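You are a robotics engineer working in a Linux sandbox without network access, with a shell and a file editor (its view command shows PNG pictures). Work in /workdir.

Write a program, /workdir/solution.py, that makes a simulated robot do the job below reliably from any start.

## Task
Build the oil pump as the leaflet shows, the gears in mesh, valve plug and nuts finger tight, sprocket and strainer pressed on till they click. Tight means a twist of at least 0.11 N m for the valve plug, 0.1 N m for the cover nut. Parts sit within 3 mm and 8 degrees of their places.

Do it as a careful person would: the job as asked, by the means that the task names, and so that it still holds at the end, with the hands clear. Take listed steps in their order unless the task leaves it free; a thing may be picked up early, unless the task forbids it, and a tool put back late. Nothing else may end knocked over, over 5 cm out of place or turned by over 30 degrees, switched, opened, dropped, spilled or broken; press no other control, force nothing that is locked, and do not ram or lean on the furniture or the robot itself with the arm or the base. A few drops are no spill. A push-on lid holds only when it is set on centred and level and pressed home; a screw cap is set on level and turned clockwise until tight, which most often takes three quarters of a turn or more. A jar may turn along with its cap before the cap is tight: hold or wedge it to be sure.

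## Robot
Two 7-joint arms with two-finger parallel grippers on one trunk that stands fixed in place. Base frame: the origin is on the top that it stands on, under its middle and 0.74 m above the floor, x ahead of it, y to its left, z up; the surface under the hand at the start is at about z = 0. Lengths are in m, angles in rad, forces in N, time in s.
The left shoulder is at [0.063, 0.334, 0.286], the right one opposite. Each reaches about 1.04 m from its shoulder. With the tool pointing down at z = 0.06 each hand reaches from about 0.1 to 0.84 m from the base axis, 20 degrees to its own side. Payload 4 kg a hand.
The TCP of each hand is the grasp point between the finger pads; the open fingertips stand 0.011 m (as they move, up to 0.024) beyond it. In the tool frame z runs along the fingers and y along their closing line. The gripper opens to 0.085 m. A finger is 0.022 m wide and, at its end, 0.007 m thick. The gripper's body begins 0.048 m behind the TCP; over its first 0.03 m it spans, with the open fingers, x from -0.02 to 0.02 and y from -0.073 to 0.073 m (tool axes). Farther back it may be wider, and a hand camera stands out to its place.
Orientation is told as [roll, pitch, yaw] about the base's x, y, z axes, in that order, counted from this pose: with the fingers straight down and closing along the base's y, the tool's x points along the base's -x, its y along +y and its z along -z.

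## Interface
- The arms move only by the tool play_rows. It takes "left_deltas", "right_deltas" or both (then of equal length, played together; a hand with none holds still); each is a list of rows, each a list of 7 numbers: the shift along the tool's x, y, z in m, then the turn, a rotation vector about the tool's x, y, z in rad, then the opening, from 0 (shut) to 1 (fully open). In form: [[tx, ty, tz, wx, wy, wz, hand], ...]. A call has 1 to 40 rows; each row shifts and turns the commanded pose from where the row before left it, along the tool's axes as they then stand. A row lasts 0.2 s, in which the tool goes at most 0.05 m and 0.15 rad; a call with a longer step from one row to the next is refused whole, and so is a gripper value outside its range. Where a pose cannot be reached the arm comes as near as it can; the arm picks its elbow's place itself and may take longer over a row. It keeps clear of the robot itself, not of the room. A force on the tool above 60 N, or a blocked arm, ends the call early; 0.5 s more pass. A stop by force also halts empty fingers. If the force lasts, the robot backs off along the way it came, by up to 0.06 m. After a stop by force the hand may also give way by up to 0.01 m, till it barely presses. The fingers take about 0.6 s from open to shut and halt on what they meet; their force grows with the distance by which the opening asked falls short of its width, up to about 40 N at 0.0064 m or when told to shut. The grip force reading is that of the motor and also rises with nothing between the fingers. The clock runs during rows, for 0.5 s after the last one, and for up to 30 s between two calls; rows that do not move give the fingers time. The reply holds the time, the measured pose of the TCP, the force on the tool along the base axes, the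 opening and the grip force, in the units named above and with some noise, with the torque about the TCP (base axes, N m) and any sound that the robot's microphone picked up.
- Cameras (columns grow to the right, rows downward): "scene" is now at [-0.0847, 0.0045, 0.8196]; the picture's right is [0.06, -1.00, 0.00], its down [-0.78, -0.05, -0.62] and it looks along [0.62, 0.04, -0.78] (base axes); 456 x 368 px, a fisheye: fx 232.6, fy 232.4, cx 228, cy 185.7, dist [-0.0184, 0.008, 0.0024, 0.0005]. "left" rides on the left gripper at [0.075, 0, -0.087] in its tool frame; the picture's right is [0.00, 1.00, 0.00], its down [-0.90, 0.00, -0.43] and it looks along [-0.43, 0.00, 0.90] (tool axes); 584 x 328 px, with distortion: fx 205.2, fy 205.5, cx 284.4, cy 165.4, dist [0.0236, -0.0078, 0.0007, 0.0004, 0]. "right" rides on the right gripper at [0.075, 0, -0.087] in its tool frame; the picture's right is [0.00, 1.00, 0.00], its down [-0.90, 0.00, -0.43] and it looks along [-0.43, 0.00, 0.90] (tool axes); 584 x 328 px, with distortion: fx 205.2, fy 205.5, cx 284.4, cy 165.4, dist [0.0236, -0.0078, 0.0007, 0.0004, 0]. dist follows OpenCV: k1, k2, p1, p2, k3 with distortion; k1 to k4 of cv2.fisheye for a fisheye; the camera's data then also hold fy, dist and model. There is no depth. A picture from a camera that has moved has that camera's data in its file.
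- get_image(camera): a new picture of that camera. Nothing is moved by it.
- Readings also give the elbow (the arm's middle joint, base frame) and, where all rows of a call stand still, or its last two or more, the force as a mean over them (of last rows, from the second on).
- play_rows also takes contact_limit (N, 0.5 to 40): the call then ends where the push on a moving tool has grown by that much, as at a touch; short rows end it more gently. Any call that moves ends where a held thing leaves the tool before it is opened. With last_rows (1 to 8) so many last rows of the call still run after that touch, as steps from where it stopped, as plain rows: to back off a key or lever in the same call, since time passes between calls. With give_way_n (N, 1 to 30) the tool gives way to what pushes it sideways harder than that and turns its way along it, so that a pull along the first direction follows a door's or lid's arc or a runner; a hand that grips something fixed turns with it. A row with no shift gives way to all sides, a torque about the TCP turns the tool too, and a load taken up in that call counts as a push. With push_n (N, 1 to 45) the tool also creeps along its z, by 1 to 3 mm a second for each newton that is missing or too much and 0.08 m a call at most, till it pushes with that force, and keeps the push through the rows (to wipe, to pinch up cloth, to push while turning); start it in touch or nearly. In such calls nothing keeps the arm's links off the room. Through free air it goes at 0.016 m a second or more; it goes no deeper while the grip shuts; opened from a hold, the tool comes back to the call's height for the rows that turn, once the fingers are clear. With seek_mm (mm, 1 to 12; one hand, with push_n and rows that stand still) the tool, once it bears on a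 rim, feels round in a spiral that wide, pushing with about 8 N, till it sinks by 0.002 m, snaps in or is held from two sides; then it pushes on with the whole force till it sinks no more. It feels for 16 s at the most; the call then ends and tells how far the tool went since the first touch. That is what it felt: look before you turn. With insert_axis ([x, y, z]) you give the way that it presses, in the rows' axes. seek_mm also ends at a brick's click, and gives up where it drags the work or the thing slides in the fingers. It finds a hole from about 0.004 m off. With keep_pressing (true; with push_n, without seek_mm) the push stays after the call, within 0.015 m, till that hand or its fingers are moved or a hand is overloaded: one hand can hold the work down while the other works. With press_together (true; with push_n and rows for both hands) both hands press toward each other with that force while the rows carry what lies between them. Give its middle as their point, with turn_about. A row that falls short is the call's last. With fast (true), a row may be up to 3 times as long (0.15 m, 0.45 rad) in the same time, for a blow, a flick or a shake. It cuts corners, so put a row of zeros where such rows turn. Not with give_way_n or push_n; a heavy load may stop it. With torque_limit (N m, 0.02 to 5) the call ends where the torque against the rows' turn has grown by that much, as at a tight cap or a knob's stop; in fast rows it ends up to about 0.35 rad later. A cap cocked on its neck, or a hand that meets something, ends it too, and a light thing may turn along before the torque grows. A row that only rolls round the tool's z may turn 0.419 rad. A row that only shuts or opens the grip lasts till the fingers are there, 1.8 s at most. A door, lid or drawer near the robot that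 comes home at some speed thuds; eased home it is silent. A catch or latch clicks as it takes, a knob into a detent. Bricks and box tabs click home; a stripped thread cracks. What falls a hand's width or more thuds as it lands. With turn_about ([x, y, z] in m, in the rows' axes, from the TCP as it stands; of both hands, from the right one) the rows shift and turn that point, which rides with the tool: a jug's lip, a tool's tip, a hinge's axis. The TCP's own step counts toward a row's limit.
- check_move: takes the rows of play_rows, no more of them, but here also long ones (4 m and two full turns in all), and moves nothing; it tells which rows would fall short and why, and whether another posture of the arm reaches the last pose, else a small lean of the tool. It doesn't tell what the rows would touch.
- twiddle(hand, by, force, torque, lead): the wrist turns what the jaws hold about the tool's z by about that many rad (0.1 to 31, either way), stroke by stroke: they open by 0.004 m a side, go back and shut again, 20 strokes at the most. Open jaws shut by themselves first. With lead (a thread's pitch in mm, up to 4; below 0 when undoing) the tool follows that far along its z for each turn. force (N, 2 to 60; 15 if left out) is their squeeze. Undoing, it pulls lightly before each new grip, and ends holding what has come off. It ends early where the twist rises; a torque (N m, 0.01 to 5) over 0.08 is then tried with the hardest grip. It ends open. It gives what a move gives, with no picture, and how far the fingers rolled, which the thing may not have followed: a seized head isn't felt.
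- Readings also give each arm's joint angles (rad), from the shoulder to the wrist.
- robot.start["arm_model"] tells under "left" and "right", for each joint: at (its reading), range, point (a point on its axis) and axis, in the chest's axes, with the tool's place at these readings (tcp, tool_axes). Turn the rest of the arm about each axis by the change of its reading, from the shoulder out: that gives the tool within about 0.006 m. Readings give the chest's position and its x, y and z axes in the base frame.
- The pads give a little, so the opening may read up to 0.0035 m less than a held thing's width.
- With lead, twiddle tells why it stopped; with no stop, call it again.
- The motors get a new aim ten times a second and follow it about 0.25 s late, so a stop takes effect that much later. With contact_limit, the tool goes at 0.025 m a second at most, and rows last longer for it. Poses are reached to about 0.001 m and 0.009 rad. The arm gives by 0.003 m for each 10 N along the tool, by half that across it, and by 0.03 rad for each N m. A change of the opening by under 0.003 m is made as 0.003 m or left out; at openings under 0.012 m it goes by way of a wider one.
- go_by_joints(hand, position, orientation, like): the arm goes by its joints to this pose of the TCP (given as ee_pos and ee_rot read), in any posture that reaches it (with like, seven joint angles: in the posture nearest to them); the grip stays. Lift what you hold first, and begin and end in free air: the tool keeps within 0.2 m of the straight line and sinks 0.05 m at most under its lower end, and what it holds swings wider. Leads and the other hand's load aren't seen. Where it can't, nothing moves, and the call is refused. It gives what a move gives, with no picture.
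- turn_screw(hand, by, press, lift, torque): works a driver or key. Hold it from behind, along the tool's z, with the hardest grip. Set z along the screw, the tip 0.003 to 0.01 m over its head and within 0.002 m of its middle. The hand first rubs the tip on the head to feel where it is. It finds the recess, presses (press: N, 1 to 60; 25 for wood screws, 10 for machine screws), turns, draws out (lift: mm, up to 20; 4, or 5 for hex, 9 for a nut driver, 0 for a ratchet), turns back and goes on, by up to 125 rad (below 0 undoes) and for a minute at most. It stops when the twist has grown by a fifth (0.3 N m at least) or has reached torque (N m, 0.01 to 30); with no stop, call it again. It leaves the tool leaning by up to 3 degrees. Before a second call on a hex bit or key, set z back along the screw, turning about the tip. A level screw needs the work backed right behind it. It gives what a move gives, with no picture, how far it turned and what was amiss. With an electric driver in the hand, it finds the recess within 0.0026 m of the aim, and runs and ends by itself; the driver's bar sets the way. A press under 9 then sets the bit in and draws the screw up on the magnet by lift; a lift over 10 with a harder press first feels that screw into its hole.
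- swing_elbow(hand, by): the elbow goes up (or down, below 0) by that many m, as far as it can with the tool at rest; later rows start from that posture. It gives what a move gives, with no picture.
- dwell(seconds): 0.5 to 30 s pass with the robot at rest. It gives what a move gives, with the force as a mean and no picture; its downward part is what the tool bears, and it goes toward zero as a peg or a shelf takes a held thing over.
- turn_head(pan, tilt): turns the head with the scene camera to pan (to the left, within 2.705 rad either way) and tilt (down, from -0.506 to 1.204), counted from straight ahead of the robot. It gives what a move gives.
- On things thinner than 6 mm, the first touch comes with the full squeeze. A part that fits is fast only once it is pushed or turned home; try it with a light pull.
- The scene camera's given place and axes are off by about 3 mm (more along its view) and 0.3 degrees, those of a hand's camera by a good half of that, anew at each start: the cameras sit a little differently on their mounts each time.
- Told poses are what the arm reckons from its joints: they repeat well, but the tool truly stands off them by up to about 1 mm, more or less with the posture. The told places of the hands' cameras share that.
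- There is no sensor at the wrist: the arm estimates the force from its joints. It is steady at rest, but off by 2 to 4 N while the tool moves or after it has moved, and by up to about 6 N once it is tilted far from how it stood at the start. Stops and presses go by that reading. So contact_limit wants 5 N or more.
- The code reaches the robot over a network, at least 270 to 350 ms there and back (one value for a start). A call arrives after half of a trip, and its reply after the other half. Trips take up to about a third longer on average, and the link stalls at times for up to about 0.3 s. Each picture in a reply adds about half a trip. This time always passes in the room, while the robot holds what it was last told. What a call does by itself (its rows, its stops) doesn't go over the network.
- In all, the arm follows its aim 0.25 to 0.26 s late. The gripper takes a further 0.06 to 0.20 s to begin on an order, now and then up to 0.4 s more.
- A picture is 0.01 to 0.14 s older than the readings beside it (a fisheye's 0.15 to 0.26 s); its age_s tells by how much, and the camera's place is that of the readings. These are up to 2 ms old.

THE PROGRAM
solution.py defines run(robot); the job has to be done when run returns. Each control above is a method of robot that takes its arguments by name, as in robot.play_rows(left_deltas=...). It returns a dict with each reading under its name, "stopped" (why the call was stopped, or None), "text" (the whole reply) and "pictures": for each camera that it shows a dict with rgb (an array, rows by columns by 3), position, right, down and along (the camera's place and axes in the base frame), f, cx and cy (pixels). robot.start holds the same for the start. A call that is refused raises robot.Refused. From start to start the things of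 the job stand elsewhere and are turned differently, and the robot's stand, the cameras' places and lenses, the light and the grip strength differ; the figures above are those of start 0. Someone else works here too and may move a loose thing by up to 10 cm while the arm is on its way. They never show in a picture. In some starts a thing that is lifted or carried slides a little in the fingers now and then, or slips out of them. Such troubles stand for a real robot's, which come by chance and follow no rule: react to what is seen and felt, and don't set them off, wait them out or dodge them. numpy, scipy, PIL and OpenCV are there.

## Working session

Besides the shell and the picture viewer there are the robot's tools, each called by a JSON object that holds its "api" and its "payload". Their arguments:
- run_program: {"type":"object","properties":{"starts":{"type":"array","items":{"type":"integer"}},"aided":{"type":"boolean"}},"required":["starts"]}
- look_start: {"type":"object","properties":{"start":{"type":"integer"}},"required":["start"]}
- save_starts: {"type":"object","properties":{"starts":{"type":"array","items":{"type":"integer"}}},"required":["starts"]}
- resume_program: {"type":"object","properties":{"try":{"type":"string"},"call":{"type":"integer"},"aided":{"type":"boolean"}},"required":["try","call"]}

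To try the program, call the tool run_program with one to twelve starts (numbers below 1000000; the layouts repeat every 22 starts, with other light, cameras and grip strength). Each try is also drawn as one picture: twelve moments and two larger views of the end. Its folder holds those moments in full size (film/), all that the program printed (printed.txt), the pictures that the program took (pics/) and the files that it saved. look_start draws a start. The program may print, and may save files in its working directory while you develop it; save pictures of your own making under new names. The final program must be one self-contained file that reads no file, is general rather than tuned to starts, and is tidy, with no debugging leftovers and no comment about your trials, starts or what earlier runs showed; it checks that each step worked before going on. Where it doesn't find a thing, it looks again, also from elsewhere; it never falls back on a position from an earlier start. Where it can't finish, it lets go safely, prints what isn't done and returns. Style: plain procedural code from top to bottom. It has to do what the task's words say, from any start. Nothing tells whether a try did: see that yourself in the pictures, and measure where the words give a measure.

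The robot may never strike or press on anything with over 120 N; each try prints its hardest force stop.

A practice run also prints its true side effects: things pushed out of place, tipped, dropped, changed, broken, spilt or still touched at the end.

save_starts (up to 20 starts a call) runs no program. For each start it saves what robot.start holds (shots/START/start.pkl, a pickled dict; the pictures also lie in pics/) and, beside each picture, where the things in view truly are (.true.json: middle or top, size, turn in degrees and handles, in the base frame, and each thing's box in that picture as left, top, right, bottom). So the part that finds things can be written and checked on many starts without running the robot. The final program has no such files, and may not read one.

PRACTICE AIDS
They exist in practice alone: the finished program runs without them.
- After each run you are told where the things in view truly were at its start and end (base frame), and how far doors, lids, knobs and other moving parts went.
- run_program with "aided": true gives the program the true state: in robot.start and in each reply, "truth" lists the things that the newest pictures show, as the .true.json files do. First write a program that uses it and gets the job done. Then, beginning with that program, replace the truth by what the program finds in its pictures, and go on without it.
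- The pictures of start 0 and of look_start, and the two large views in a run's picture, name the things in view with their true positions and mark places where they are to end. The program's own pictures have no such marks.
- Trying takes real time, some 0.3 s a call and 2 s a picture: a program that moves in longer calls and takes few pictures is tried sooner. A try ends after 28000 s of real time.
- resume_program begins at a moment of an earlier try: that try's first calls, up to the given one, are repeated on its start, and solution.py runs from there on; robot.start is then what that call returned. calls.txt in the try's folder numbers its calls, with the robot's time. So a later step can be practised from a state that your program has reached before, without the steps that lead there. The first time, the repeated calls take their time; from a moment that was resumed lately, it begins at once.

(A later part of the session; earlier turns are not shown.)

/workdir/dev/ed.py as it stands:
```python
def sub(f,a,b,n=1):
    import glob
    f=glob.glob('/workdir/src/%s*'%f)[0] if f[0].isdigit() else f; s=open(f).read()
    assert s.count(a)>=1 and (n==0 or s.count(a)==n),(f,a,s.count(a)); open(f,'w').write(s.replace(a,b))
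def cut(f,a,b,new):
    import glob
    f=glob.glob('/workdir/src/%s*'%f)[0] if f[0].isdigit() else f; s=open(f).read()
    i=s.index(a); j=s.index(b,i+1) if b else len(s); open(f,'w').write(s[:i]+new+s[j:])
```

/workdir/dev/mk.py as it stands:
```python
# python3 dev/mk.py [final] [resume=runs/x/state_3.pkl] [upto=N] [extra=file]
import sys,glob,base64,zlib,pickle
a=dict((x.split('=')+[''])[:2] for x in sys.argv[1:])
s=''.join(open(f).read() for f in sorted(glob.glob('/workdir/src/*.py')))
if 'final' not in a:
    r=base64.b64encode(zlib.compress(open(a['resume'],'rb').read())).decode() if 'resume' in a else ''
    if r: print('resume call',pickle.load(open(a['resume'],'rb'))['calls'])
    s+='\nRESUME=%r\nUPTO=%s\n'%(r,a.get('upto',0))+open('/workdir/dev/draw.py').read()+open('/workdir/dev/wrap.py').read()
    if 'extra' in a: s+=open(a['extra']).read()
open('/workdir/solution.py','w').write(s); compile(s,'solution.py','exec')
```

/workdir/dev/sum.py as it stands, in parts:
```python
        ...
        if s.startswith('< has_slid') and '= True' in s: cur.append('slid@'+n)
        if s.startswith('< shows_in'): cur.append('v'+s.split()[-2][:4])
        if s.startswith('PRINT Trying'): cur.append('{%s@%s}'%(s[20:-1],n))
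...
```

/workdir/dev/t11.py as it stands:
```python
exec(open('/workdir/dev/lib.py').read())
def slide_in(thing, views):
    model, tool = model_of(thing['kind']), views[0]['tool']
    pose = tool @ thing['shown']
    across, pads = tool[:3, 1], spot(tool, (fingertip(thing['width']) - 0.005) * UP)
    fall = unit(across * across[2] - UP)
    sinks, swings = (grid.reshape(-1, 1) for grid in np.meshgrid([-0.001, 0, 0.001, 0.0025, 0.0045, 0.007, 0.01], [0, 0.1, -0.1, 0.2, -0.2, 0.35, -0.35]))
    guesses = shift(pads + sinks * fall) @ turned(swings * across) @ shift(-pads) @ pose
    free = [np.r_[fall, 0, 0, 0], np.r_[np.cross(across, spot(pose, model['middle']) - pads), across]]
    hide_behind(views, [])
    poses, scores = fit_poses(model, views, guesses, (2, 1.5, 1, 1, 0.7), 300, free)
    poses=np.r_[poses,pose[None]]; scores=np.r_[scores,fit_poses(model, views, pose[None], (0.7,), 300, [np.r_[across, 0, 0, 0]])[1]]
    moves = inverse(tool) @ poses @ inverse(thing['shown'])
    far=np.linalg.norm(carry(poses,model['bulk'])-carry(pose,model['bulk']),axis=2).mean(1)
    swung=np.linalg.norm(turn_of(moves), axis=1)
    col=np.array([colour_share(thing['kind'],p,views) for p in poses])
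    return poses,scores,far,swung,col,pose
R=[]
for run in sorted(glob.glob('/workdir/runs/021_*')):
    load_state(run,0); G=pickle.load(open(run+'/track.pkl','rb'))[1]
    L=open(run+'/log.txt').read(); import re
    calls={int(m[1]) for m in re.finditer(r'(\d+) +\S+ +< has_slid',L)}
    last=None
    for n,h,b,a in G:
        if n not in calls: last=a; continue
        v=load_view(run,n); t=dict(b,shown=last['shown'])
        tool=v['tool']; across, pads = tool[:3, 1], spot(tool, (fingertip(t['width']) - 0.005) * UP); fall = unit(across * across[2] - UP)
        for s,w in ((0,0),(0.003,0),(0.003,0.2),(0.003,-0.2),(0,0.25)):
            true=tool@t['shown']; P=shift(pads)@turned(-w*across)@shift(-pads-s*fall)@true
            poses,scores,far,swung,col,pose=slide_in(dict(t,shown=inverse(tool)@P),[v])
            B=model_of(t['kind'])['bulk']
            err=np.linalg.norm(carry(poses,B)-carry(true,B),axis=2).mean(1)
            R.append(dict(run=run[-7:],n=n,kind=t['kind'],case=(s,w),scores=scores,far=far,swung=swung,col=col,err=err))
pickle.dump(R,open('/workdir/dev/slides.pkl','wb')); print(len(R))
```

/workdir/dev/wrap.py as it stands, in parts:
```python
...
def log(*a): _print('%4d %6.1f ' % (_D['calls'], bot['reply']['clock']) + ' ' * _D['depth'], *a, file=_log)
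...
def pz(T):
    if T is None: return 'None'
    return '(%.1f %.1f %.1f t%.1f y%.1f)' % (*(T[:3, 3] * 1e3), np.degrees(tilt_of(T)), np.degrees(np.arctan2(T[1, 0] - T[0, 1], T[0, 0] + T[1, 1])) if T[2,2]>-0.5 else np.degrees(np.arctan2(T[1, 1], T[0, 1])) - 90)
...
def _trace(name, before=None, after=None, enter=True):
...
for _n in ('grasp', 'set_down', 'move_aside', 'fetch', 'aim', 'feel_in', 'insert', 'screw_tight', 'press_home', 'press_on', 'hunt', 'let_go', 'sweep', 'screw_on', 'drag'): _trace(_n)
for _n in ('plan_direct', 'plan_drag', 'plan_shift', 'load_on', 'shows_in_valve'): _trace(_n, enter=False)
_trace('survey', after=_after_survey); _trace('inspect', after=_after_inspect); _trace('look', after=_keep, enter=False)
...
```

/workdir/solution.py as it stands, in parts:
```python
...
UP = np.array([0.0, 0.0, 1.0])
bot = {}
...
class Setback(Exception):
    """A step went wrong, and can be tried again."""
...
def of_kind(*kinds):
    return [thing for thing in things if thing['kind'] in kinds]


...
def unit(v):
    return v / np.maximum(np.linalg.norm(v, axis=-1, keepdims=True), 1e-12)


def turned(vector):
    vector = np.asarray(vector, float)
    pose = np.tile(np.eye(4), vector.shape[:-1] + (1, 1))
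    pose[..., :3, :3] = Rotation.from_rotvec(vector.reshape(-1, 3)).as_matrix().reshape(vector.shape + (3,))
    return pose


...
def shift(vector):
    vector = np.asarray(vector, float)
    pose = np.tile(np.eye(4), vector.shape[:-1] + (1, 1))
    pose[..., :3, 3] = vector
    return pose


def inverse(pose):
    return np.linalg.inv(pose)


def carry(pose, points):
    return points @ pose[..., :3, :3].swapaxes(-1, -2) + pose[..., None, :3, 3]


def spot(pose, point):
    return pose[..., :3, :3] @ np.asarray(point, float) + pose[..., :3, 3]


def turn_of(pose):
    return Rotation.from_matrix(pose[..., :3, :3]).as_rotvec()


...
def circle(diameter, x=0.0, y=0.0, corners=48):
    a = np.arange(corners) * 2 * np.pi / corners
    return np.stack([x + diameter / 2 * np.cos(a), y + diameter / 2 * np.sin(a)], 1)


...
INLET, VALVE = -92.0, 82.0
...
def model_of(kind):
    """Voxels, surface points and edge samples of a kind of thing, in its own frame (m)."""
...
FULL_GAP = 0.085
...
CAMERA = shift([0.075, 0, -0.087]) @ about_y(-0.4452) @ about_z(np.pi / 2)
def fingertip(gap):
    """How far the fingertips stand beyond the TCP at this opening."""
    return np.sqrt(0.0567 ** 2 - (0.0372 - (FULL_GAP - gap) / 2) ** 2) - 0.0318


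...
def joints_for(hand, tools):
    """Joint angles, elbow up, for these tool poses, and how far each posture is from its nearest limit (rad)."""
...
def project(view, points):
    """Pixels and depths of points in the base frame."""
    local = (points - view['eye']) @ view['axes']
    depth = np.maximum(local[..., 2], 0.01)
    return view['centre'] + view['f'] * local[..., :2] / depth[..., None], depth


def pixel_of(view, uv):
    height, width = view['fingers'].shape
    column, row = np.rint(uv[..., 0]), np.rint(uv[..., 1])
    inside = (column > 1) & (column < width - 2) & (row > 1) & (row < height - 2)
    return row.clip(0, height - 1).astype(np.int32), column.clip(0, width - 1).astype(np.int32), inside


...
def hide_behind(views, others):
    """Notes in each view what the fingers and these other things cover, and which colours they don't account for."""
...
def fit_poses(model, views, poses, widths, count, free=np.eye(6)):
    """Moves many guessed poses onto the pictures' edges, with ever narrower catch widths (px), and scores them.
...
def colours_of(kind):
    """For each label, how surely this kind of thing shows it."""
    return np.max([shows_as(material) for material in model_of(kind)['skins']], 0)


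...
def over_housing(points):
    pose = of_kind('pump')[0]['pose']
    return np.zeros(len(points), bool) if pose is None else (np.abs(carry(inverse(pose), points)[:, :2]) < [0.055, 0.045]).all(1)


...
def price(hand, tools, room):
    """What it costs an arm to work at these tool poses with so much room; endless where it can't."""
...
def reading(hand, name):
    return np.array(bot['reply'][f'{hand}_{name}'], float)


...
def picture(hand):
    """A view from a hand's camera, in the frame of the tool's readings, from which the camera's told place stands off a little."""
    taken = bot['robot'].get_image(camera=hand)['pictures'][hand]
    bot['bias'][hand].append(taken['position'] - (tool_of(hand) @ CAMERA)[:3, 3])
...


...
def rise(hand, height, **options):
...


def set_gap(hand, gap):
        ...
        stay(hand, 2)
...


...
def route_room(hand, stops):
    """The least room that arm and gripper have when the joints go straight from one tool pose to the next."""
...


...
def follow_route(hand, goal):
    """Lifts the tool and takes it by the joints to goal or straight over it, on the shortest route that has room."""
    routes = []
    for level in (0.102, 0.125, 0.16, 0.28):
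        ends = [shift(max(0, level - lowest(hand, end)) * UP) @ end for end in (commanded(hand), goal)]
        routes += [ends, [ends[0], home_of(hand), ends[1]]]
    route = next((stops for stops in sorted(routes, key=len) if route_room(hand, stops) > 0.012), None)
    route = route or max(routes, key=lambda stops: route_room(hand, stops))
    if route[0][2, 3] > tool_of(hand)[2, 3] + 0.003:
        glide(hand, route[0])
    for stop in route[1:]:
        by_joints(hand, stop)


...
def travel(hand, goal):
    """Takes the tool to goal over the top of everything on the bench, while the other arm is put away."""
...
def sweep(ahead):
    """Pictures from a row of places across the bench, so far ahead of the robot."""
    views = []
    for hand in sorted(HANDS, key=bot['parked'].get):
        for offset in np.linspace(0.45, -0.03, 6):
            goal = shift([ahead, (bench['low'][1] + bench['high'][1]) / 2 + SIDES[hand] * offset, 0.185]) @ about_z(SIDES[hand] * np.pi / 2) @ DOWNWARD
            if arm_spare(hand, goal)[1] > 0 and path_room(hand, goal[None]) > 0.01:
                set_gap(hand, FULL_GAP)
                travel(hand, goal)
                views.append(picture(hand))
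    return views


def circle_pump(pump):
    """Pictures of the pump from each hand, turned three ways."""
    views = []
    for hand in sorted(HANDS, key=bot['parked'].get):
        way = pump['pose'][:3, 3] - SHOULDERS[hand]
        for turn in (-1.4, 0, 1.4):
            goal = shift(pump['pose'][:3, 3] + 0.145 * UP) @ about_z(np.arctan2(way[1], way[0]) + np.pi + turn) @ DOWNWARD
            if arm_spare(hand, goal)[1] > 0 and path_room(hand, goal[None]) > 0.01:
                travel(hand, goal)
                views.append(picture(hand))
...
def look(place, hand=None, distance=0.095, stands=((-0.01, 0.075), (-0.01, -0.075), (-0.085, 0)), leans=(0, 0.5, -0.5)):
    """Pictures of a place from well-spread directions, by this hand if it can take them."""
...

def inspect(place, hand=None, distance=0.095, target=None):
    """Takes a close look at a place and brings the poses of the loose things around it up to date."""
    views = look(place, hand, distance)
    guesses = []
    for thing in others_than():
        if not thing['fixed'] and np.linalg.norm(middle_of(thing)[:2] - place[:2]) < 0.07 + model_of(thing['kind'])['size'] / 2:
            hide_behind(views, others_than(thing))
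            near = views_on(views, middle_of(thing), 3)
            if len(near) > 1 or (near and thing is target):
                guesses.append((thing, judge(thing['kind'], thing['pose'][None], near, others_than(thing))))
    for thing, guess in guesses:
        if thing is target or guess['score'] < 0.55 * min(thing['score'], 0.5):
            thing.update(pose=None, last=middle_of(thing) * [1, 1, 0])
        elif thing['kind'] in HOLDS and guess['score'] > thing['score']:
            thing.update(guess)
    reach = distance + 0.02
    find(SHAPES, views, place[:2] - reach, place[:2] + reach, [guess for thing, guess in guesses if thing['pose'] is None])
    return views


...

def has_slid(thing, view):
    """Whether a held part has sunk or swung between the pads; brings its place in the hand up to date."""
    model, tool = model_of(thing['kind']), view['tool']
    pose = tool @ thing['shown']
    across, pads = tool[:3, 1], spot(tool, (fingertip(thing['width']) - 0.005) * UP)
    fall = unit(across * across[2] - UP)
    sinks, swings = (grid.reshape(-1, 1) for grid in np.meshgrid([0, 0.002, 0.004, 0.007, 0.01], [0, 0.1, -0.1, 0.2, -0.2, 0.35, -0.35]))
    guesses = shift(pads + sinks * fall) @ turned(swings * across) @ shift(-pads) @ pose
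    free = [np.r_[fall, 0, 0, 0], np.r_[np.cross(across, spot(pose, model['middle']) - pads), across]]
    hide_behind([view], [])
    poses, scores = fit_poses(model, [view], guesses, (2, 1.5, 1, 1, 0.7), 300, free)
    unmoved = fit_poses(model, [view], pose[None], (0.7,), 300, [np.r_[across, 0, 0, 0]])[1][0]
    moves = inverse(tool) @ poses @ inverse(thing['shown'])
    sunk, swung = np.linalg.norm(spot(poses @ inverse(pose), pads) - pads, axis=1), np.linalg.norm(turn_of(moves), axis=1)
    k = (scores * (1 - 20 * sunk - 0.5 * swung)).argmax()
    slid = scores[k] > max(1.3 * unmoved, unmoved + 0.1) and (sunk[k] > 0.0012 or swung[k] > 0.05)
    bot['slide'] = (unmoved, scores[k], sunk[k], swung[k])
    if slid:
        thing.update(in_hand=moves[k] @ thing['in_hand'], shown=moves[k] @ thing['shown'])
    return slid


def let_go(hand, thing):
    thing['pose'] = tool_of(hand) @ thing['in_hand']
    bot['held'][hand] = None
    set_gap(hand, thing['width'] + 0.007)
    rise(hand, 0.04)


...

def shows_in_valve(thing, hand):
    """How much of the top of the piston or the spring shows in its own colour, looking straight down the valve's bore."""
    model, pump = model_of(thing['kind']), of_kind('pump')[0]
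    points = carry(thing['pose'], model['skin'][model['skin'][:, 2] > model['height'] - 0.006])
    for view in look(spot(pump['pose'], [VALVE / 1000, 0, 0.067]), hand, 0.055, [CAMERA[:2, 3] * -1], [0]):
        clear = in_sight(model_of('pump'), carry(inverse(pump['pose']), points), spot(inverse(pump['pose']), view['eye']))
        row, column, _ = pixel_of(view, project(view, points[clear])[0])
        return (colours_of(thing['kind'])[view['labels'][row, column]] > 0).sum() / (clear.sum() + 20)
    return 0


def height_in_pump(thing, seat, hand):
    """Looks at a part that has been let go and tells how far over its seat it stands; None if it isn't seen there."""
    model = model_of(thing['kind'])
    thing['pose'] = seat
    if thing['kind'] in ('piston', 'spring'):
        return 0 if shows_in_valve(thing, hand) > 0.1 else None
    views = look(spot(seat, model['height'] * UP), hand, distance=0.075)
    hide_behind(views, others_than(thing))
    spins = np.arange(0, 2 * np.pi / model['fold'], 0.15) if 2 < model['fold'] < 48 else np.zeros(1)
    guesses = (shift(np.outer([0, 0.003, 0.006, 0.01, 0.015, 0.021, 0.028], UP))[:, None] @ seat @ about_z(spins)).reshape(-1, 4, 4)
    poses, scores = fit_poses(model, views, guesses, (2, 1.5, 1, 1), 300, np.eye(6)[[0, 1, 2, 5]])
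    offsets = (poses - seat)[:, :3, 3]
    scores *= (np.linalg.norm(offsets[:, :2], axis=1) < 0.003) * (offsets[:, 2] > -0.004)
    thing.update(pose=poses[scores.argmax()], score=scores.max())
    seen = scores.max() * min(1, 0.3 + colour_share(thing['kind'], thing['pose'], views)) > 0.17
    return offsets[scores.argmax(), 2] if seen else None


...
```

```bash
cd /workdir; awk '$1>=314 && $1<=326' runs/021_start15/log.txt | cut -c1-330 | grep -v picture; grep -h -A3 REFUSED runs/021_start1/log.txt | cut -c1-250; grep "mount" runs/021_start15/log.txt | cut -c1-100,200-400
```

```text
 314  585.4         . play_r r 1r [ 0.   0.  -8.4]  (278.8 -215.9 113.4 t179.9 y-60.0) gap 85.2 F [ 0.  -3.  -1.7]  
 315  591.0         . go_by_ r   (306.6 -188.8 116.1 t151.1 y-150.0) gap 85.2 F [ 0.4 -4.1 -1.5]  
 316  592.0         . play_r r 1r [ 6.7  0.  12.2]  (306.7 -188.9 103.1 t151.1 y-150.0) gap 85.2 F [ 0.1 -5.5  0.8]  
 317  592.0      < look [ 0.2369 -0.1421  0.0095] None 0.0950 = <3> [0.6s]
 317  592.0     < inspect = <3> [1.2s]
 317  592.0         near pump(187.0 -62.1 -0.5 t0.0 y-90.0) s0.41 
 317  592.0         near piston(186.9 -144.8 14.5 t0.0 y-29.9) s0.83 
 317  592.0         near nut(244.6 -154.3 9.1 t0.0 y15.3) s0.69  true-est [0.4 0.3 0.9] tilt 0/0
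 317  592.0         missing ['spring']
 317  592.0     > inspect [-0.02  0.09  0.  ]
 318  594.4         . play_r r 1r [ -6.7   0.  -12.2]  (306.2 -188.9 116.9 t151.2 y-149.9) gap 85.2 F [-0.8 -5.1 -1.9]  
 319  596.8         . go_by_ r   (299.9 -120.3 329.7 t179.9 y-139.8) gap 85.2 F [-1.4 -1.8 -0.6]  
 320  600.7         . go_by_ r   (503.2 -330.4 770.9 t127.7 y-180.0) gap 85.2 F [ 0.3 -1.6 -3.2]  
 321  604.9         . go_by_ l   (299.8 119.7 330.3 t179.9 y-220.2) gap 85.2 F [ 1.6 -1.5 -0.2]  
 322  604.9       REFUSED go_by_joints it found no way there; nothing moved
 323  610.0         . play_r l 29r [-170.   392.6   37.7]  (24.1 39.8 303.8 t179.7 y-253.8) gap 85.2 F [ 1.9 -0.9  0.4]  left hand out of reach, approached as far as the arm can: row 20 (row 20: the arm would meet the robot's body; short by 0.006 m and 0.017 rad)
 323  610.0  PRINT Trying again: the left arm was stopped on its way.
 323  610.0  > fit_part spring (82.0000, 0, 33.5000) 0.0335 0.0290 0.0235
 323  610.0   > fetch spring <24>
 323  610.0    > hunt spring
 323  610.0     > sweep 0.3000
 324  617.6        . go_by_ l   (299.8 392.8 184.9 t179.7 y-269.7) gap 85.2 F [ 2.7  0.8 -1.6]  
 326  619.7        . play_r l 4r [96. -0. -0.]  (299.5 296.0 184.5 t179.8 y-269.8) gap 85.2 F [ 0.9 -2.2 -0.2]  
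 683 2082.9     REFUSED go_by_joints it found no way there; nothing moved
 684 2092.1       . play_r l 40r [ -70.6 -289.   148.5]  (250.5 257.9 140.6 t152.3 y-65.0) gap 47.1 F [0.1 0.5 1. ]  
 685 2097.8       . play_r l 24r [ 28.1  -7.8 -18.3]  (239.8 273.5 168.7 t157.5 y-69.3) gap 47.1 F [-1.9 -0.8  0.1]  
 686 2100.6       . play_r l 2r [-19.    0.   45.4] {'contact_limit': 10} (239.3 274.2 119.3 t157.4 y-69.3) gap 47.1 F [-1.4 -0.3  1.5]  
  43  103.4      mount {'left': array([ 0.0006,  0.0001, -0.0034, -0.0017, -0.001 ,  0.0002]), 'righ 'high': array([0.645, 0.54 ])}
```

```bash
cd /workdir; cat > /tmp/e.py <<'E'
exec(open('/workdir/dev/ed.py').read())
cut('60','def has_slid','def let_go','''def slide_in(thing, views):
    """How a held part has sunk or swung between the pads, in the tool's frame, or None if the views show no such move."""
    model, tool = model_of(thing['kind']), views[0]['tool']
    pose = tool @ thing['shown']
    across, pads = tool[:3, 1], spot(tool, (fingertip(thing['width']) - 0.005) * UP)
    fall = unit(across * across[2] - UP)
    sinks, swings = (grid.reshape(-1, 1) for grid in np.meshgrid([-0.001, 0, 0.001, 0.0025, 0.0045, 0.007, 0.01], [0, 0.1, -0.1, 0.2, -0.2, 0.35, -0.35]))
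    guesses = shift(pads + sinks * fall) @ turned(swings * across) @ shift(-pads) @ pose
    free = [np.r_[fall, 0, 0, 0], np.r_[np.cross(across, spot(pose, model['middle']) - pads), across]]
    hide_behind(views, [])
    poses, scores = fit_poses(model, views, guesses, (2, 1.5, 1, 1, 0.7), 300, free)
    moves = inverse(tool) @ poses @ inverse(thing['shown'])
    shifted = np.linalg.norm(carry(poses - pose, model['bulk']), axis=2).mean(1)
    swung = np.linalg.norm(turn_of(moves), axis=1)
    scores *= 1 - 15 * shifted - 0.4 * swung
    unmoved = fit_poses(model, views, pose[None], (0.7,), 300, [np.r_[across, 0, 0, 0]])[1][0]
    unmoved = scores[(shifted < 0.002) & (swung * model['size'] < 0.006)].max(initial=unmoved)
    return moves[scores.argmax()] if scores.max() > max(1.18 * unmoved, unmoved + 0.04) else None


def has_slid(thing, view):
    """Whether a held part has slid in the fingers, as seen against two backgrounds; brings its place in the hand up to date."""
    if slide_in(thing, [view]) is None:
        return False
    rise(view['hand'], 0.03)
    move = slide_in(thing, [view, dict(picture(view['hand']), eye=view['eye'], axes=view['axes'])])
    if move is not None:
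        thing.update(in_hand=move @ thing['in_hand'], shown=move @ thing['shown'])
    return move is not None


''')
cut('60','def shows_in_valve','def height_in_pump','''def shows_in_valve(thing, hand):
    """Whether the piston or the spring sits in the valve, looking straight down its bore. The piston's nub shows
    through the spring, which hides the piston's shoulder."""
    valve = of_kind('pump')[0]['pose'] @ shift([VALVE / 1000, 0, 0])
    for view in look(spot(valve, 0.067 * UP), hand, 0.055, [CAMERA[:2, 3] * -1], [0]):
        shares = []
        for kind, inner, outer, height in (('piston', 0, 2, 39), ('piston', 4.7, 6, 50), (thing['kind'], 9.5, 12, 67)):
            ring = np.concatenate([np.c_[circle(2 * radius), np.full(48, height)] for radius in np.linspace(inner, outer, 3)])
            row, column, _ = pixel_of(view, project(view, carry(valve, ring / 1000))[0])
            shares.append((colours_of(kind)[view['labels'][row, column]] > 0).mean())
        nub, thing['shoulder'], rim = shares
        covered = thing['kind'] == 'piston' or thing['shoulder'] < 0.6 * of_kind('piston')[0]['shoulder'] + 0.05
        bot['slide'] = shares
        return nub > 0.3 and covered and rim < 0.15
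    return False


''')
sub('60',"return 0 if shows_in_valve(thing, hand) > 0.1 else None","return 0 if shows_in_valve(thing, hand) else None")
sub('35',"(np.abs(carry(inverse(pose), points)[:, :2]) < [0.055, 0.045]).all(1)","(np.abs(carry(inverse(pose), points)[:, :2] - [0.025, 0]) < [0.08, 0.045]).all(1)")
cut('45',"    views = []\n    for _ in stands:","def inspect","""    views = []
    for _ in range(len(stands) + 3):
        costs = price(hand, tools, room) + extra
        if not bot['parked'][hand]:
            costs += 0.25 * np.abs(joints_for(hand, tools)[0] - reading(hand, 'joint angles')).max(1)
        k = costs.argmin()
        if len(views) == len(stands) or costs[k] == np.inf:
            break
        try:
            travel(hand, tools[k])
        except Setback:
            extra[np.abs(tools - tools[k]).max((1, 2)) < 0.3] = np.inf
            continue
        set_gap(hand, FULL_GAP)
        views.append(picture(hand))
        extra += 5 * np.maximum(0.6 - np.linalg.norm(unit(rays) - unit(rays[k]), axis=1), 0)
    return views


""")
sub('40',"""    route = route or max(routes, key=lambda stops: route_room(hand, stops))
""","""    route = route or max(routes, key=lambda stops: route_room(hand, stops))
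    if route_room(hand, route) < min(route_room(hand, route[:1] * 2), 0) - 0.01:
        bot['failures'][hand].append(goal)
        raise Setback(f'the {hand} arm has no room on its way')
""")
sub('/workdir/dev/wrap.py',"for _n in ('plan_direct', 'plan_drag', 'plan_shift', 'load_on', 'shows_in_valve'): _trace(_n, enter=False)","""for _n in ('plan_direct', 'plan_drag', 'plan_shift', 'load_on'): _trace(_n, enter=False)
_trace('shows_in_valve', enter=False, after=lambda *a, **k: log('    valve', np.round(bot.pop('slide', ()), 2)))
_slide_in = slide_in
def slide_in(t, v):
    r = _slide_in(t, v)
    if r is not None: log('SUSPECT', len(v), t['kind'], pz(r))
    return r
_route_room = route_room
_follow_route = follow_route
def follow_route(hand, goal):
    seen = []
    def rr(h, stops): r = _route_room(h, stops); seen.append(r); return r
    globals()['route_room'] = rr
    try: return _follow_route(hand, goal)
    finally:
        if max(seen[:8]) < 0.012: log('TIGHT route', np.round(seen[-2:], 4), pz(goal))""")
sub('/workdir/dev/sum.py',"        if s.startswith('< shows_in'): cur.append('v'+s.split()[-2][:4])","""        if s.startswith('valve ['): cur.append('v'+re.sub(' +',' ',s[6:]))
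        if s.startswith('SUSPECT 1'): cur.append('sus@'+n)
        if s.startswith('DROP'): cur.append('DROP@'+n)
        if s.startswith('TIGHT') and '[-' in s: cur.append('tight@'+n)""")
E
python3 /tmp/e.py; python3 dev/mk.py; grep -n "TIGHT\|def follow_route" solution.py | head
```

```text
941:def follow_route(hand, goal):
1853:def follow_route(hand, goal):
1859:        if max(seen[:8]) < 0.012: log('TIGHT route', np.round(seen[-2:], 4), pz(goal))
```

{"api": "run_program", "payload": {"starts": [15,2,6,8,14], "aided": true}}

```text
start 15: the program ran to its end; ended at 2157 s after 724 calls; force stops 0; side effects: none; picture: runs/022_start15/film.png
truly, at the start (base frame, m): idler spindle middle [0.302, -0.025, 0.023], turned -56.0 degrees; idler gear middle [0.176, 0.06, 0.022], turned -7.0 degrees; drive gear middle [0.344, 0.255, 0.037], turned 51.0 degrees; relief piston middle [0.267, -0.105, 0.012], turned 161.0 degrees; red gasket middle [0.291, 0.132, 0.017], turned -92.0 degrees; pump cover middle [0.351, -0.111, 0.011], turned -86.0 degrees; cover nut middle [0.245, -0.154, 0.015], turned -40.0 degrees; cover nut middle [0.255, -0.467, 0.005], turned 93.0 degrees; drive sprocket middle [0.301, -0.254, 0.018], turned 128.0 degrees; pickup strainer middle [0.001, 0.142, 0.016], turned 150.0 degrees; leaflet middle [0.518, -0.076, 0.133], turned -88.0 degrees; cover rest middle [0.336, -0.242, 0.008], turned -64.0 degrees; valve block middle [0.162, -0.327, 0.012], turned -90.0 degrees; gasket rest middle [0.291, 0.132, 0.008], turned -92.0 degrees
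truly, at the end (base frame, m): drive gear middle [0.187, -0.046, 0.054], turned 45.0 degrees; red gasket middle [0.187, -0.062, 0.053], turned -90.0 degrees; pump cover middle [0.187, -0.063, 0.064], turned -90.0 degrees; valve plug middle [0.187, -0.144, 0.069], turned -135.0 degrees; cover nut middle [0.158, -0.1, 0.068], turned 178.0 degrees; cover nut middle [0.158, -0.024, 0.068], turned 117.0 degrees; cover nut middle [0.216, -0.1, 0.068], turned 117.0 degrees; drive sprocket middle [0.187, -0.047, 0.084], turned -90.0 degrees; pickup strainer middle [0.187, 0.03, 0.057], turned -121.0 degrees
clock 2157 cpu 130 calls 724 placed 14 setbacks 1

start 2: the program ran to its end; ended at 2211 s after 734 calls; force stops 0; side effects: none; picture: runs/022_start2/film.png
truly, at the start (base frame, m): idler spindle middle [0.352, 0.145, 0.023], turned -55.0 degrees; idler gear middle [0.299, 0.29, 0.018], turned 138.0 degrees; drive gear middle [0.276, 0.578, 0.037], turned 117.0 degrees; red gasket middle [0.303, 0.331, 0.025], turned -89.0 degrees; pump cover middle [0.321, -0.179, 0.02], turned -45.0 degrees; drive sprocket middle [0.25, -0.058, 0.016], turned 84.0 degrees; pickup strainer middle [0.006, 0.428, 0.016], turned -126.0 degrees; leaflet middle [0.492, 0.13, 0.133], turned -93.0 degrees; cover rest middle [0.292, -0.09, 0.008], turned -122.0 degrees; gasket rest middle [0.3, 0.348, 0.008], turned -86.0 degrees; valve block middle [0.162, -0.127, 0.012], turned -90.0 degrees
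truly, at the end (base frame, m): pump cover middle [0.188, 0.138, 0.064], turned -90.0 degrees; cover nut middle [0.158, 0.176, 0.067], turned 157.0 degrees; cover nut middle [0.216, 0.176, 0.067], turned 36.0 degrees; drive sprocket middle [0.187, 0.153, 0.084], turned 74.0 degrees; pickup strainer middle [0.187, 0.23, 0.057], turned -79.0 degrees
clock 2211 cpu 137 calls 734 placed 14 setbacks 4

start 6: the program ran to its end; ended at 1985 s after 647 calls; force stops 0; side effects: none; picture: runs/022_start6/film.png
truly, at the start (base frame, m): idler gear middle [0.364, -0.034, 0.017], turned -13.0 degrees; drive gear middle [0.247, -0.018, 0.037], turned -125.0 degrees; relief spring middle [0.397, -0.263, 0.012], turned 68.0 degrees; red gasket middle [0.37, 0.076, 0.017], turned -94.0 degrees; pump cover middle [0.412, -0.492, 0.011], turned -63.0 degrees; cover nut middle [0.337, -0.123, 0.015], turned 82.0 degrees; cover nut middle [0.455, -0.362, 0.005], turned -19.0 degrees; cover nut middle [0.319, -0.439, 0.008], turned 88.0 degrees; pickup strainer middle [0.176, 0.217, 0.016], turned 168.0 degrees; leaflet middle [0.606, -0.141, 0.133], turned -93.0 degrees; cover rest middle [0.379, -0.377, 0.008], turned -90.0 degrees; valve block middle [0.272, -0.437, 0.012], turned -91.0 degrees; gasket rest middle [0.37, 0.076, 0.008], turned -94.0 degrees
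truly, at the end (base frame, m): drive gear middle [0.287, -0.147, 0.054], turned -100.0 degrees; red gasket middle [0.286, -0.162, 0.053], turned -90.0 degrees; pump cover middle [0.287, -0.162, 0.064], turned -90.0 degrees; valve plug middle [0.287, -0.244, 0.069], turned -90.0 degrees; cover nut middle [0.316, -0.2, 0.068], turned -112.0 degrees; cover nut middle [0.258, -0.124, 0.068], turned -160.0 degrees; cover nut middle [0.258, -0.2, 0.068], turned -84.0 degrees; drive sprocket middle [0.287, -0.147, 0.084], turned 145.0 degrees; pickup strainer middle [0.287, -0.07, 0.057], turned -20.0 degrees
clock 1984 cpu 98 calls 647 placed 14 setbacks 0

start 8: the program ran to its end; ended at 2006 s after 668 calls; force stops 0; side effects: none; picture: runs/022_start8/film.png
truly, at the start (base frame, m): idler spindle middle [0.392, -0.188, 0.023], turned 55.0 degrees; idler gear middle [0.196, -0.184, 0.012], turned -149.0 degrees; drive gear middle [0.281, -0.028, 0.03], turned 138.0 degrees; relief piston middle [0.478, -0.372, 0.012], turned -179.0 degrees; relief spring middle [0.204, -0.086, 0.012], turned 160.0 degrees; red gasket middle [0.396, 0.081, 0.017], turned -82.0 degrees; pump cover middle [0.394, -0.073, 0.011], turned -95.0 degrees; valve plug middle [0.397, -0.462, 0.011], turned 52.0 degrees; cover nut middle [0.297, -0.28, 0.015], turned 69.0 degrees; cover nut middle [0.425, -0.54, 0.005], turned 142.0 degrees; drive sprocket middle [0.377, -0.331, 0.01], turned -44.0 degrees; pickup strainer middle [0.181, 0.191, 0.016], turned -88.0 degrees; leaflet middle [0.61, -0.138, 0.133], turned -91.0 degrees; gasket rest middle [0.396, 0.081, 0.008], turned -82.0 degrees; cover rest middle [0.394, -0.394, 0.008], turned -85.0 degrees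; valve block middle [0.262, -0.427, 0.012], turned -90.0 degrees
truly, at the end (base frame, m): pump cover middle [0.287, -0.163, 0.064], turned -90.0 degrees; drive sprocket middle [0.287, -0.147, 0.084], turned 29.0 degrees; pickup strainer middle [0.181, 0.191, 0.016], turned -88.0 degrees
clock 2006 cpu 117 calls 668 placed 13 setbacks 10 Stopped: it went wrong too often. Not done: strainer.

start 14: the program ran to its end; ended at 2261 s after 796 calls; force stops 0; side effects: none; picture: runs/022_start14/film.png
truly, at the start (base frame, m): idler spindle middle [0.182, 0.013, 0.023], turned -173.0 degrees; idler gear middle [0.322, -0.071, 0.022], turned 97.0 degrees; drive gear middle [0.149, -0.128, 0.037], turned 142.0 degrees; relief piston middle [0.43, -0.142, 0.012], turned -2.0 degrees; relief spring middle [0.468, -0.192, 0.012], turned 165.0 degrees; red gasket middle [0.398, 0.037, 0.017], turned -109.0 degrees; pump cover middle [0.404, -0.46, 0.02], turned -40.0 degrees; valve plug middle [0.388, -0.286, 0.011], turned -106.0 degrees; cover nut middle [0.23, -0.297, 0.007], turned 148.0 degrees; cover nut middle [0.247, -0.096, 0.015], turned 104.0 degrees; cover nut middle [0.495, -0.359, 0.005], turned -76.0 degrees; cover nut middle [0.419, -0.206, 0.005], turned -139.0 degrees; drive sprocket middle [0.181, -0.365, 0.01], turned 71.0 degrees; pickup strainer middle [0.401, 0.186, 0.016], turned -25.0 degrees; leaflet middle [0.603, -0.117, 0.133], turned -94.0 degrees; valve block middle [0.262, -0.427, 0.012], turned -90.0 degrees
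truly, at the end (base frame, m): red gasket middle [0.286, -0.162, 0.053], turned -90.0 degrees; pump cover middle [0.287, -0.162, 0.064], turned -90.0 degrees; valve plug middle [0.287, -0.244, 0.069], turned -150.0 degrees; cover nut middle [0.258, -0.2, 0.068], turned 51.0 degrees; cover nut middle [0.316, -0.124, 0.068], turned 20.0 degrees; cover nut middle [0.316, -0.2, 0.068], turned -160.0 degrees; cover nut middle [0.258, -0.124, 0.068], turned 69.0 degrees; drive sprocket middle [0.287, -0.146, 0.084], turned 38.0 degrees; pickup strainer middle [0.287, -0.07, 0.057], turned -13.0 degrees
clock 2261 cpu 112 calls 796 placed 14 setbacks 11
```

```bash
cd /workdir; python3 dev/sum.py 022 | cut -c1-1800
```

```text
022_start14 2261.3s spin:tight@62,h-1.1 | idle:tight@93,h1.1 | driv:tight@122,h1.0 | pist:tight@153,v[1. 0.54 0. ],h0.0 | spri:tight@184,v[1. 0.01 0. ],h0.0 | plug:tight@216,h0.1 | gask:tight@249,tight@258,h0.4 | cove:tight@280,tight@287,h-0.1 | nut:tight@312,h-0.1 | nut:tight@353,h0.6 | nut:{the nut is no longer where it was seen@384},{the nut is no longer where it was seen@397},SLID@414[ 11.2 -28.1 54.5]t0/0,tight@417,sus@419,slid@421,SLID@421[ 0. 0.4 28.8]t0/5,{the nut has slid in the fingers@421},down,SLID@423[-1. 0.3 -1.5]t0/5,tight@430,tight@449,h0.1 | nut:{the fingers didn't close on the nut as planned@487},tight@490,{the fingers didn't close on the nut as planned@510},tight@513,{the fingers didn't close on the nut as planned@533},tight@536,{the fingers didn't close on the nut as planned@556},tight@559,{the fingers didn't close on the nut as planned@579},tight@582,{the fingers didn't close on the nut as planned@602},tight@605,{the fingers didn't close on the nut as planned@625},tight@628,{the fingers didn't close on the nut as planned@648},tight@651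,down,tight@682,tight@703,h0.1 | spro:tight@744,snap,h1.1 | stra:tight@779,snap,h1.5
022_start15 2157.0s spin:tight@59,h-1.5 | idle:tight@90,h-0.4 | driv:tight@119,h0.4 | pist:tight@153,v[1. 0.8 0. ],h0.0 | spri:tight@182,v[1. 0.08 0. ],h0.0 | plug:{the fingers didn't close on the plug as planned@208},tight@211,down,SLID@230[2.8 0.5 0.8]t3/0,!!231 REFUSED go_by_joints it found no way there; nothing moved,tight@241,tight@262,h-0.6 | gask:tight@299,tight@308,h-0.6 | cove:tight@331,h-1.3 | nut:down,tight@372,tight@391,h-0.6 | nut:drag@419,tight@428,drag@434,tight@443,down,tight@468,tight@489,h-0.8 | nut:down,tight@540,tight@561,h-0.5 | nut:SLID@597[-1.2 -1.3 0.5]t46/101,down,sus@600,slid@602,SLID@602[-1. -0.3 30.1]t46/62,tight@609,tight@631,h-1.3 | spro:tight@667,snap,h0.1 | stra:tight@689,tight@689,tight@705,snap,h0.5
022_start2 2210.7s spin:tight@66,h-1.5 | idle:tight@97,h0.6 | driv:tight@128,h0.4 | pist:tight@160,v[1. 0.67 0. ],h0.0 | spri:tight@189,v[1. 0.06 0. ],h0.0 | plug:{the fingers didn't close on the plug as planned@215},tight@218,{the fingers didn't close on the plug as planned@241},tight@244,{the fingers didn't close on the plug as planned@263},tight@266,down,tight@294,tight@313,h-0.1 | gask:tight@347,h-0.6 | cove:tight@377,tight@384,h-0.9 | nut:tight@392,tight@392,tight@392,tight@392,down,tight@414,tight@436,h0.2 | nut:tight@477,h-0.2 | nut:tight@500,tight@500,tight@500,tight@509,{the right arm has no room on its way@509},tight@513,tight@513,tight@513,tight@513,tight@513,down,tight@528,tight@534,tight@555,h-0.5 | nut:drag@582,tight@591,down,sus@610,slid@612,SLID@612[-1.4 1.1 28.9]t0/15,tight@619,tight@638,h-1.0 | spro:tight@677,snap,h0.1 | stra:tight@717,snap,h1.0
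022_start6 1984.5s spin:tight@62,feel,h-0.9 | idle:tight@95,h1.1 | driv:tight@124,feel,h1.0 | pist:tight@162,v[1. 0.59 0. ],h0.0 | spri:tight@194,v[0.87 0. 0. ],h0.0 | plug:tight@227,h0.6 | gask:tight@260,tight@269,h0.5 | cove:tight@293,tight@300,h-0.5 | nut:tight@326,h-0.3 | nut:down,tight@372,tight@391,feel,h-0.6 | nut:down,tight@439,tight@458,h-0.5 | nut:down,tight@505,tight@524,h0.5 | spro:tight@566,snap,h1.1 | stra:down,tight@609,tight@629,snap,h1.3
022_start8 2005.9s spin:tight@59,h-1.2 | idle:tight@92,h0.3 | driv:tight@122,h0.6 | pist:tight@155,v[1. 0.6 0. ],h0.0 | spri:tight@187,v[0.94 0.01 0. ],h0.0 | plug:tight@216,h-0.6 | gask:tight@251,tight@260,h-0.5 | cove:tight@285,h-1.2 | nut:tight@317,h0.2 | nut:down,tight@362,tight@381,h-0.1 | nut:down,tight@430,tight@454,h-0.1 | nut:down,tight@500,tight@524,h-0.2 | spro:tight@567,snap,h1.5 | tight@594,{the left arm has no room on its way@594},tight@602,{the left arm has no room on its way@602},tight@610,{the left arm has no room on its way@610},tight@618,{the left arm has no room on its way@618},tight@626,{the left arm has no room on its way@626},tight@634,{the left arm has no room on its way@634},tight@642,{the left arm has no room on its way@642},tight@650,{the left arm has no room on its way@650},tight@658,{the left arm has no room on its way@658},tight@666,{the left arm has no room on its way@666} Stopped: it went wrong too often. Not done: strainer.
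```

```bash
cd /workdir; awk '$1>=586 && $1<=604' runs/022_start8/log.txt | cut -c1-220 | grep -v picture; grep -h TIGHT runs/022_start8/log.txt | head -5 | cut -c1-150; for s in 14 15 2; do grep -B7 "didn't close" runs/022_start$s/log.txt | grep -E "2r \[ ?-?0. +-?0. +-?0.\]" | awk 'NR%2==1' | cut -c1-130 | head -4;  grep -B30 "didn't close" runs/022_start$s/log.txt | grep -E "> grasp|near (nut|plug)" | cut -c1-200 | head -6; done
```

```text
 587 1867.5        . go_by_ l   (135.5 122.5 116.7 t151.4 y-239.8) gap 85.3 F [2.6 1.  1.6]  
 588 1868.6        . play_r l 1r [ 5.8 -0.  10.5]  (134.5 122.7 105.5 t151.2 y-239.7) gap 85.3 F [ 1.8 -0.4  2.2]  
 590 1870.4        . play_r l 1r [ -5.8  -0.  -10.5]  (135.5 122.6 116.9 t151.3 y-239.7) gap 85.3 F [-0.1  0.4  1.4]  
 591 1873.8        . go_by_ l   (218.2 266.9 117.2 t151.2 y-180.1) gap 85.3 F [-0.1  0.6  2.6]  
 592 1874.8        . play_r l 1r [ 5.8 -0.  10.5]  (218.0 266.8 105.3 t151.2 y-180.2) gap 85.3 F [2.1 0.7 4.4]  
 593 1874.8     < look [0.1812 0.1917 0.0166] left 0.0950 = <3> [0.4s]
 593 1874.8    < inspect = <3> [1.1s]
 593 1874.8        near gear block(256.6 106.3 -0.5 t0.0 y90.4) s0.71  true-est [ 0.4 -0.3  0.5] tilt 0/0
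 593 1874.8        near strainer(207.9 191.9 7.2 t71.2 y3.5) s0.47  true-est [ 0.4  0.1 -0.5] tilt 71/71
 593 1874.8        missing []
 593 1874.8    < load_on strainer(207.9 191.9 7.2 t71.2 y3.5) s0.47 = None [0.0s]
 593 1874.8    < plan_direct strainer(207.9 191.9 7.2 t71.2 y3.5) s0.47 <24> = plan[left c3.22 w47.8 gap61.8 (12.3 -7.5 67.3 t157.1 y-31.5)] [0.5s]
 593 1874.8    > grasp strainer(207.9 191.9 7.2 t71.2 y3.5) s0.47 plan[left c3.22 w47.8 gap61.8 (12.3 -7.5 67.3 t157.1 y-31.5)] <3>
 594 1878.5       . play_r l 2r [ 0. -0.  0.]  (218.1 266.7 105.2 t151.3 y-180.2) gap 62.0 F [2.1 0.9 4.3]  
 594 1878.5     TIGHT route [-0.059   0.0184] (114.5 172.6 68.4 t128.0 y-8.5)
 594 1878.5  PRINT Trying again: the left arm has no room on its way.
 594 1878.5  > fit_part strainer (-92.0000, 0, 28.5000) 0.0125 0.0070 0.0000
 594 1878.5   > fetch strainer <24>
 594 1878.5    < plan_direct strainer(207.9 191.9 7.2 t71.2 y3.5) s0.47 <24> = plan[left c3.62 w47.8 gap61.8 (12.3 -7.5 67.3 t157.1 y-211.5)] [0.6s]
 594 1878.5    > inspect [0.1806 0.1909 0.0165] left
 595 1881.3        . play_r l 5r [-75.5  75.7   0.4]  (151.4 191.8 141.1 t151.4 y-180.4) gap 62.0 F [0.6 1.7 1.6]  
 596 1882.9        . play_r l 2r [-0.  0.  0.]  (151.9 191.8 141.1 t151.3 y-180.2) gap 85.3 F [0.9 2.1 1.4]  
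 598 1886.3        . go_by_ l   (180.9 220.3 140.5 t151.4 y-269.9) gap 85.3 F [-0.3  0.4  1.3]  
 600 1889.6        . play_r l 6r [ 52.7 -75.5  12.2]  (263.4 196.7 105.4 t151.2 y-240.0) gap 85.3 F [0.4 0.4 3.5]  
 601 1889.6     < look [0.1806 0.1909 0.0165] left 0.0950 = <3> [0.3s]
 601 1889.6    < inspect = <3> [1.0s]
 601 1889.6        near gear block(256.6 106.3 -0.5 t0.0 y90.4) s0.71  true-est [ 0.4 -0.3  0.5] tilt 0/0
 601 1889.6        near strainer(207.3 191.8 7.3 t71.5 y4.1) s0.48  true-est [ 1.1  0.  -0.4] tilt 71/72
 601 1889.6        missing []
 601 1889.6    < load_on strainer(207.3 191.8 7.3 t71.5 y4.1) s0.48 = None [0.0s]
 601 1889.6    < plan_direct strainer(207.3 191.8 7.3 t71.5 y4.1) s0.48 <24> = plan[left c3.67 w47.8 gap61.8 (12.2 -7.7 67.3 t157.1 y-212.3)] [0.5s]
 601 1889.6    > grasp strainer(207.3 191.8 7.3 t71.5 y4.1) s0.48 plan[left c3.67 w47.8 gap61.8 (12.2 -7.7 67.3 t157.1 y-212.3)] <3>
 602 1893.0       . play_r l 2r [0. 0. 0.]  (263.4 196.7 105.4 t151.2 y-240.0) gap 62.0 F [0.4 0.4 3.5]  
 602 1893.0     TIGHT route [-0.0701  0.0194] (113.4 173.0 67.9 t127.7 y-188.6)
 602 1893.0  PRINT Trying again: the left arm has no room on its way.
 602 1893.0  > fit_part strainer (-92.0000, 0, 28.5000) 0.0125 0.0070 0.0000
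 602 1893.0   > fetch strainer <24>
 602 1893.0    < plan_direct strainer(207.3 191.8 7.3 t71.5 y4.1) s0.48 <24> = plan[left c4.21 w47.8 gap61.8 (12.2 -7.7 67.3 t157.1 y-32.3)] [0.5s]
 602 1893.0    > inspect [0.1799 0.191  0.0164] left
 603 1896.6        . play_r l 5r [-75.3  75.5   0.3]  (165.8 216.2 140.6 t151.2 y-240.0) gap 62.0 F [2.7 0.4 3.8]  
 604 1898.3        . play_r l 2r [0. 0. 0.]  (165.8 216.2 140.5 t151.2 y-240.0) gap 85.3 F [2.7 0.4 3.9]  
  59  159.7     TIGHT route [-0.0408 -0.0408] (287.1 -177.3 101.2 t179.9 y-213.4)
  92  216.9     TIGHT route [-0.0402 -0.0402] (286.8 -176.7 110.1 t179.9 y80.0)
 122  264.7     TIGHT route [-0.0408 -0.0408] (284.3 -144.1 127.5 t168.6 y-219.0)
 155  320.7     TIGHT route [-0.0396 -0.0396] (286.8 -243.6 114.3 t179.9 y-152.4)
 187  383.5     TIGHT route [-0.0389 -0.0389] (287.0 -243.7 115.5 t179.8 y-219.9)
 486 1491.6        . play_r l 2r [0. 0. 0.]  (229.5 -298.5 30.3 t179.0 y75.3) gap 15.9 F [-0.3 -0.5 -0.2]  
 509 1539.8        . play_r l 2r [-0.  0.  0.]  (230.4 -298.7 30.4 t179.1 y-104.0) gap 15.9 F [-0.8 -0.1 -1. ]  
 532 1583.7        . play_r l 2r [-0. -0.  0.]  (230.7 -299.1 29.6 t179.9 y71.9) gap 15.9 F [-1.1  0.3  0.2]  
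 555 1629.8        . play_r l 2r [0. 0. 0.]  (231.3 -299.9 30.2 t179.8 y-110.8) gap 15.9 F [ 0.2 -0.5  0.1]  
 478 1471.2        near nut(231.5 -292.0 8.6 t102.5 y44.0) s0.52  true-est [-0.2 -0.3 -0.5] tilt 101/102
 478 1471.2     > grasp nut(231.5 -292.0 8.6 t102.5 y44.0) s0.52 plan[left c7.51 w14.0 gap28.0 (18.5 11.0 3.1 t79.7 y30.8)] <3>
 501 1521.4        near nut(231.8 -291.7 9.1 t102.2 y-64.8) s0.48  true-est [-0.6 -0.5 -1. ] tilt 101/102
 501 1521.4     > grasp nut(231.8 -291.7 9.1 t102.2 y-64.8) s0.48 plan[left c8.02 w14.0 gap28.0 (-16.7 13.5 3.1 t79.7 y-38.9)] <3>
 524 1567.2        near nut(232.8 -292.7 8.7 t102.1 y-74.5) s0.55  true-est [-0.3  0.4 -0.7] tilt 101/102
 524 1567.2     > grasp nut(232.8 -292.7 8.7 t102.1 y-74.5) s0.55 plan[left c8.36 w14.0 gap28.0 (-18.1 11.6 3.1 t79.7 y147.3)] <3>
 207  416.5        . play_r r 2r [ 0. -0.  0.]  (-6.2 -408.0 30.8 t137.1 y70.3) gap 20.7 F [-1.  -0.2  1. ]  
 200  400.7        near plug(-1.6 -395.3 -0.7 t0.0 y70.7) s0.49  true-est [0.6 0.3 0.8] tilt 0/0
 200  400.7     > grasp plug(-1.6 -395.3 -0.7 t0.0 y70.7) s0.49 plan[right c2.63 w18.5 gap32.5 (-13.8 0.0 30.8 t137.0 y0.0)] <3>
 214  430.4        . play_r r 2r [0. 0. 0.]  (80.2 32.1 35.6 t151.4 y-196.2) gap 22.0 F [ 1.9 -0.3 -0.5]  
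 240  491.6        . play_r l 2r [0. 0. 0.]  (80.2 31.8 36.0 t151.2 y-195.6) gap 22.0 F [-0.9 -1.2  3. ]  
 262  535.0        . play_r r 2r [ 0. -0.  0.]  (77.0 42.1 35.8 t151.4 y-137.8) gap 22.0 F [0.4 1.8 2.1]  
 206  412.8        near plug(70.4 34.9 -0.7 t0.0 y13.9) s0.59  true-est [-0.4  1.1  0.8] tilt 0/0
 206  412.8     > grasp plug(70.4 34.9 -0.7 t0.0 y13.9) s0.59 plan[right c2.89 w20.0 gap27.0 (9.0 -5.2 36.5 t151.4 y-210.0)] <3>
 230  459.0        near plug(70.2 34.6 -0.7 t0.0 y14.6) s0.68  true-est [-0.2  0.4  0.8] tilt 0/0
 230  459.0     > grasp plug(70.2 34.6 -0.7 t0.0 y14.6) s0.68 plan[left c3.01 w20.0 gap27.0 (9.0 -5.2 36.5 t151.4 y-210.0)] <3>
 253  511.6        near plug(69.3 35.1 -0.7 t0.0 y15.7) s0.63  true-est [ 0.7 -0.1  0.8] tilt 0/0
 253  511.6     > grasp plug(69.3 35.1 -0.7 t0.0 y15.7) s0.63 plan[right c2.90 w20.0 gap34.0 (9.3 4.7 36.5 t151.4 y-153.4)] <3>
```

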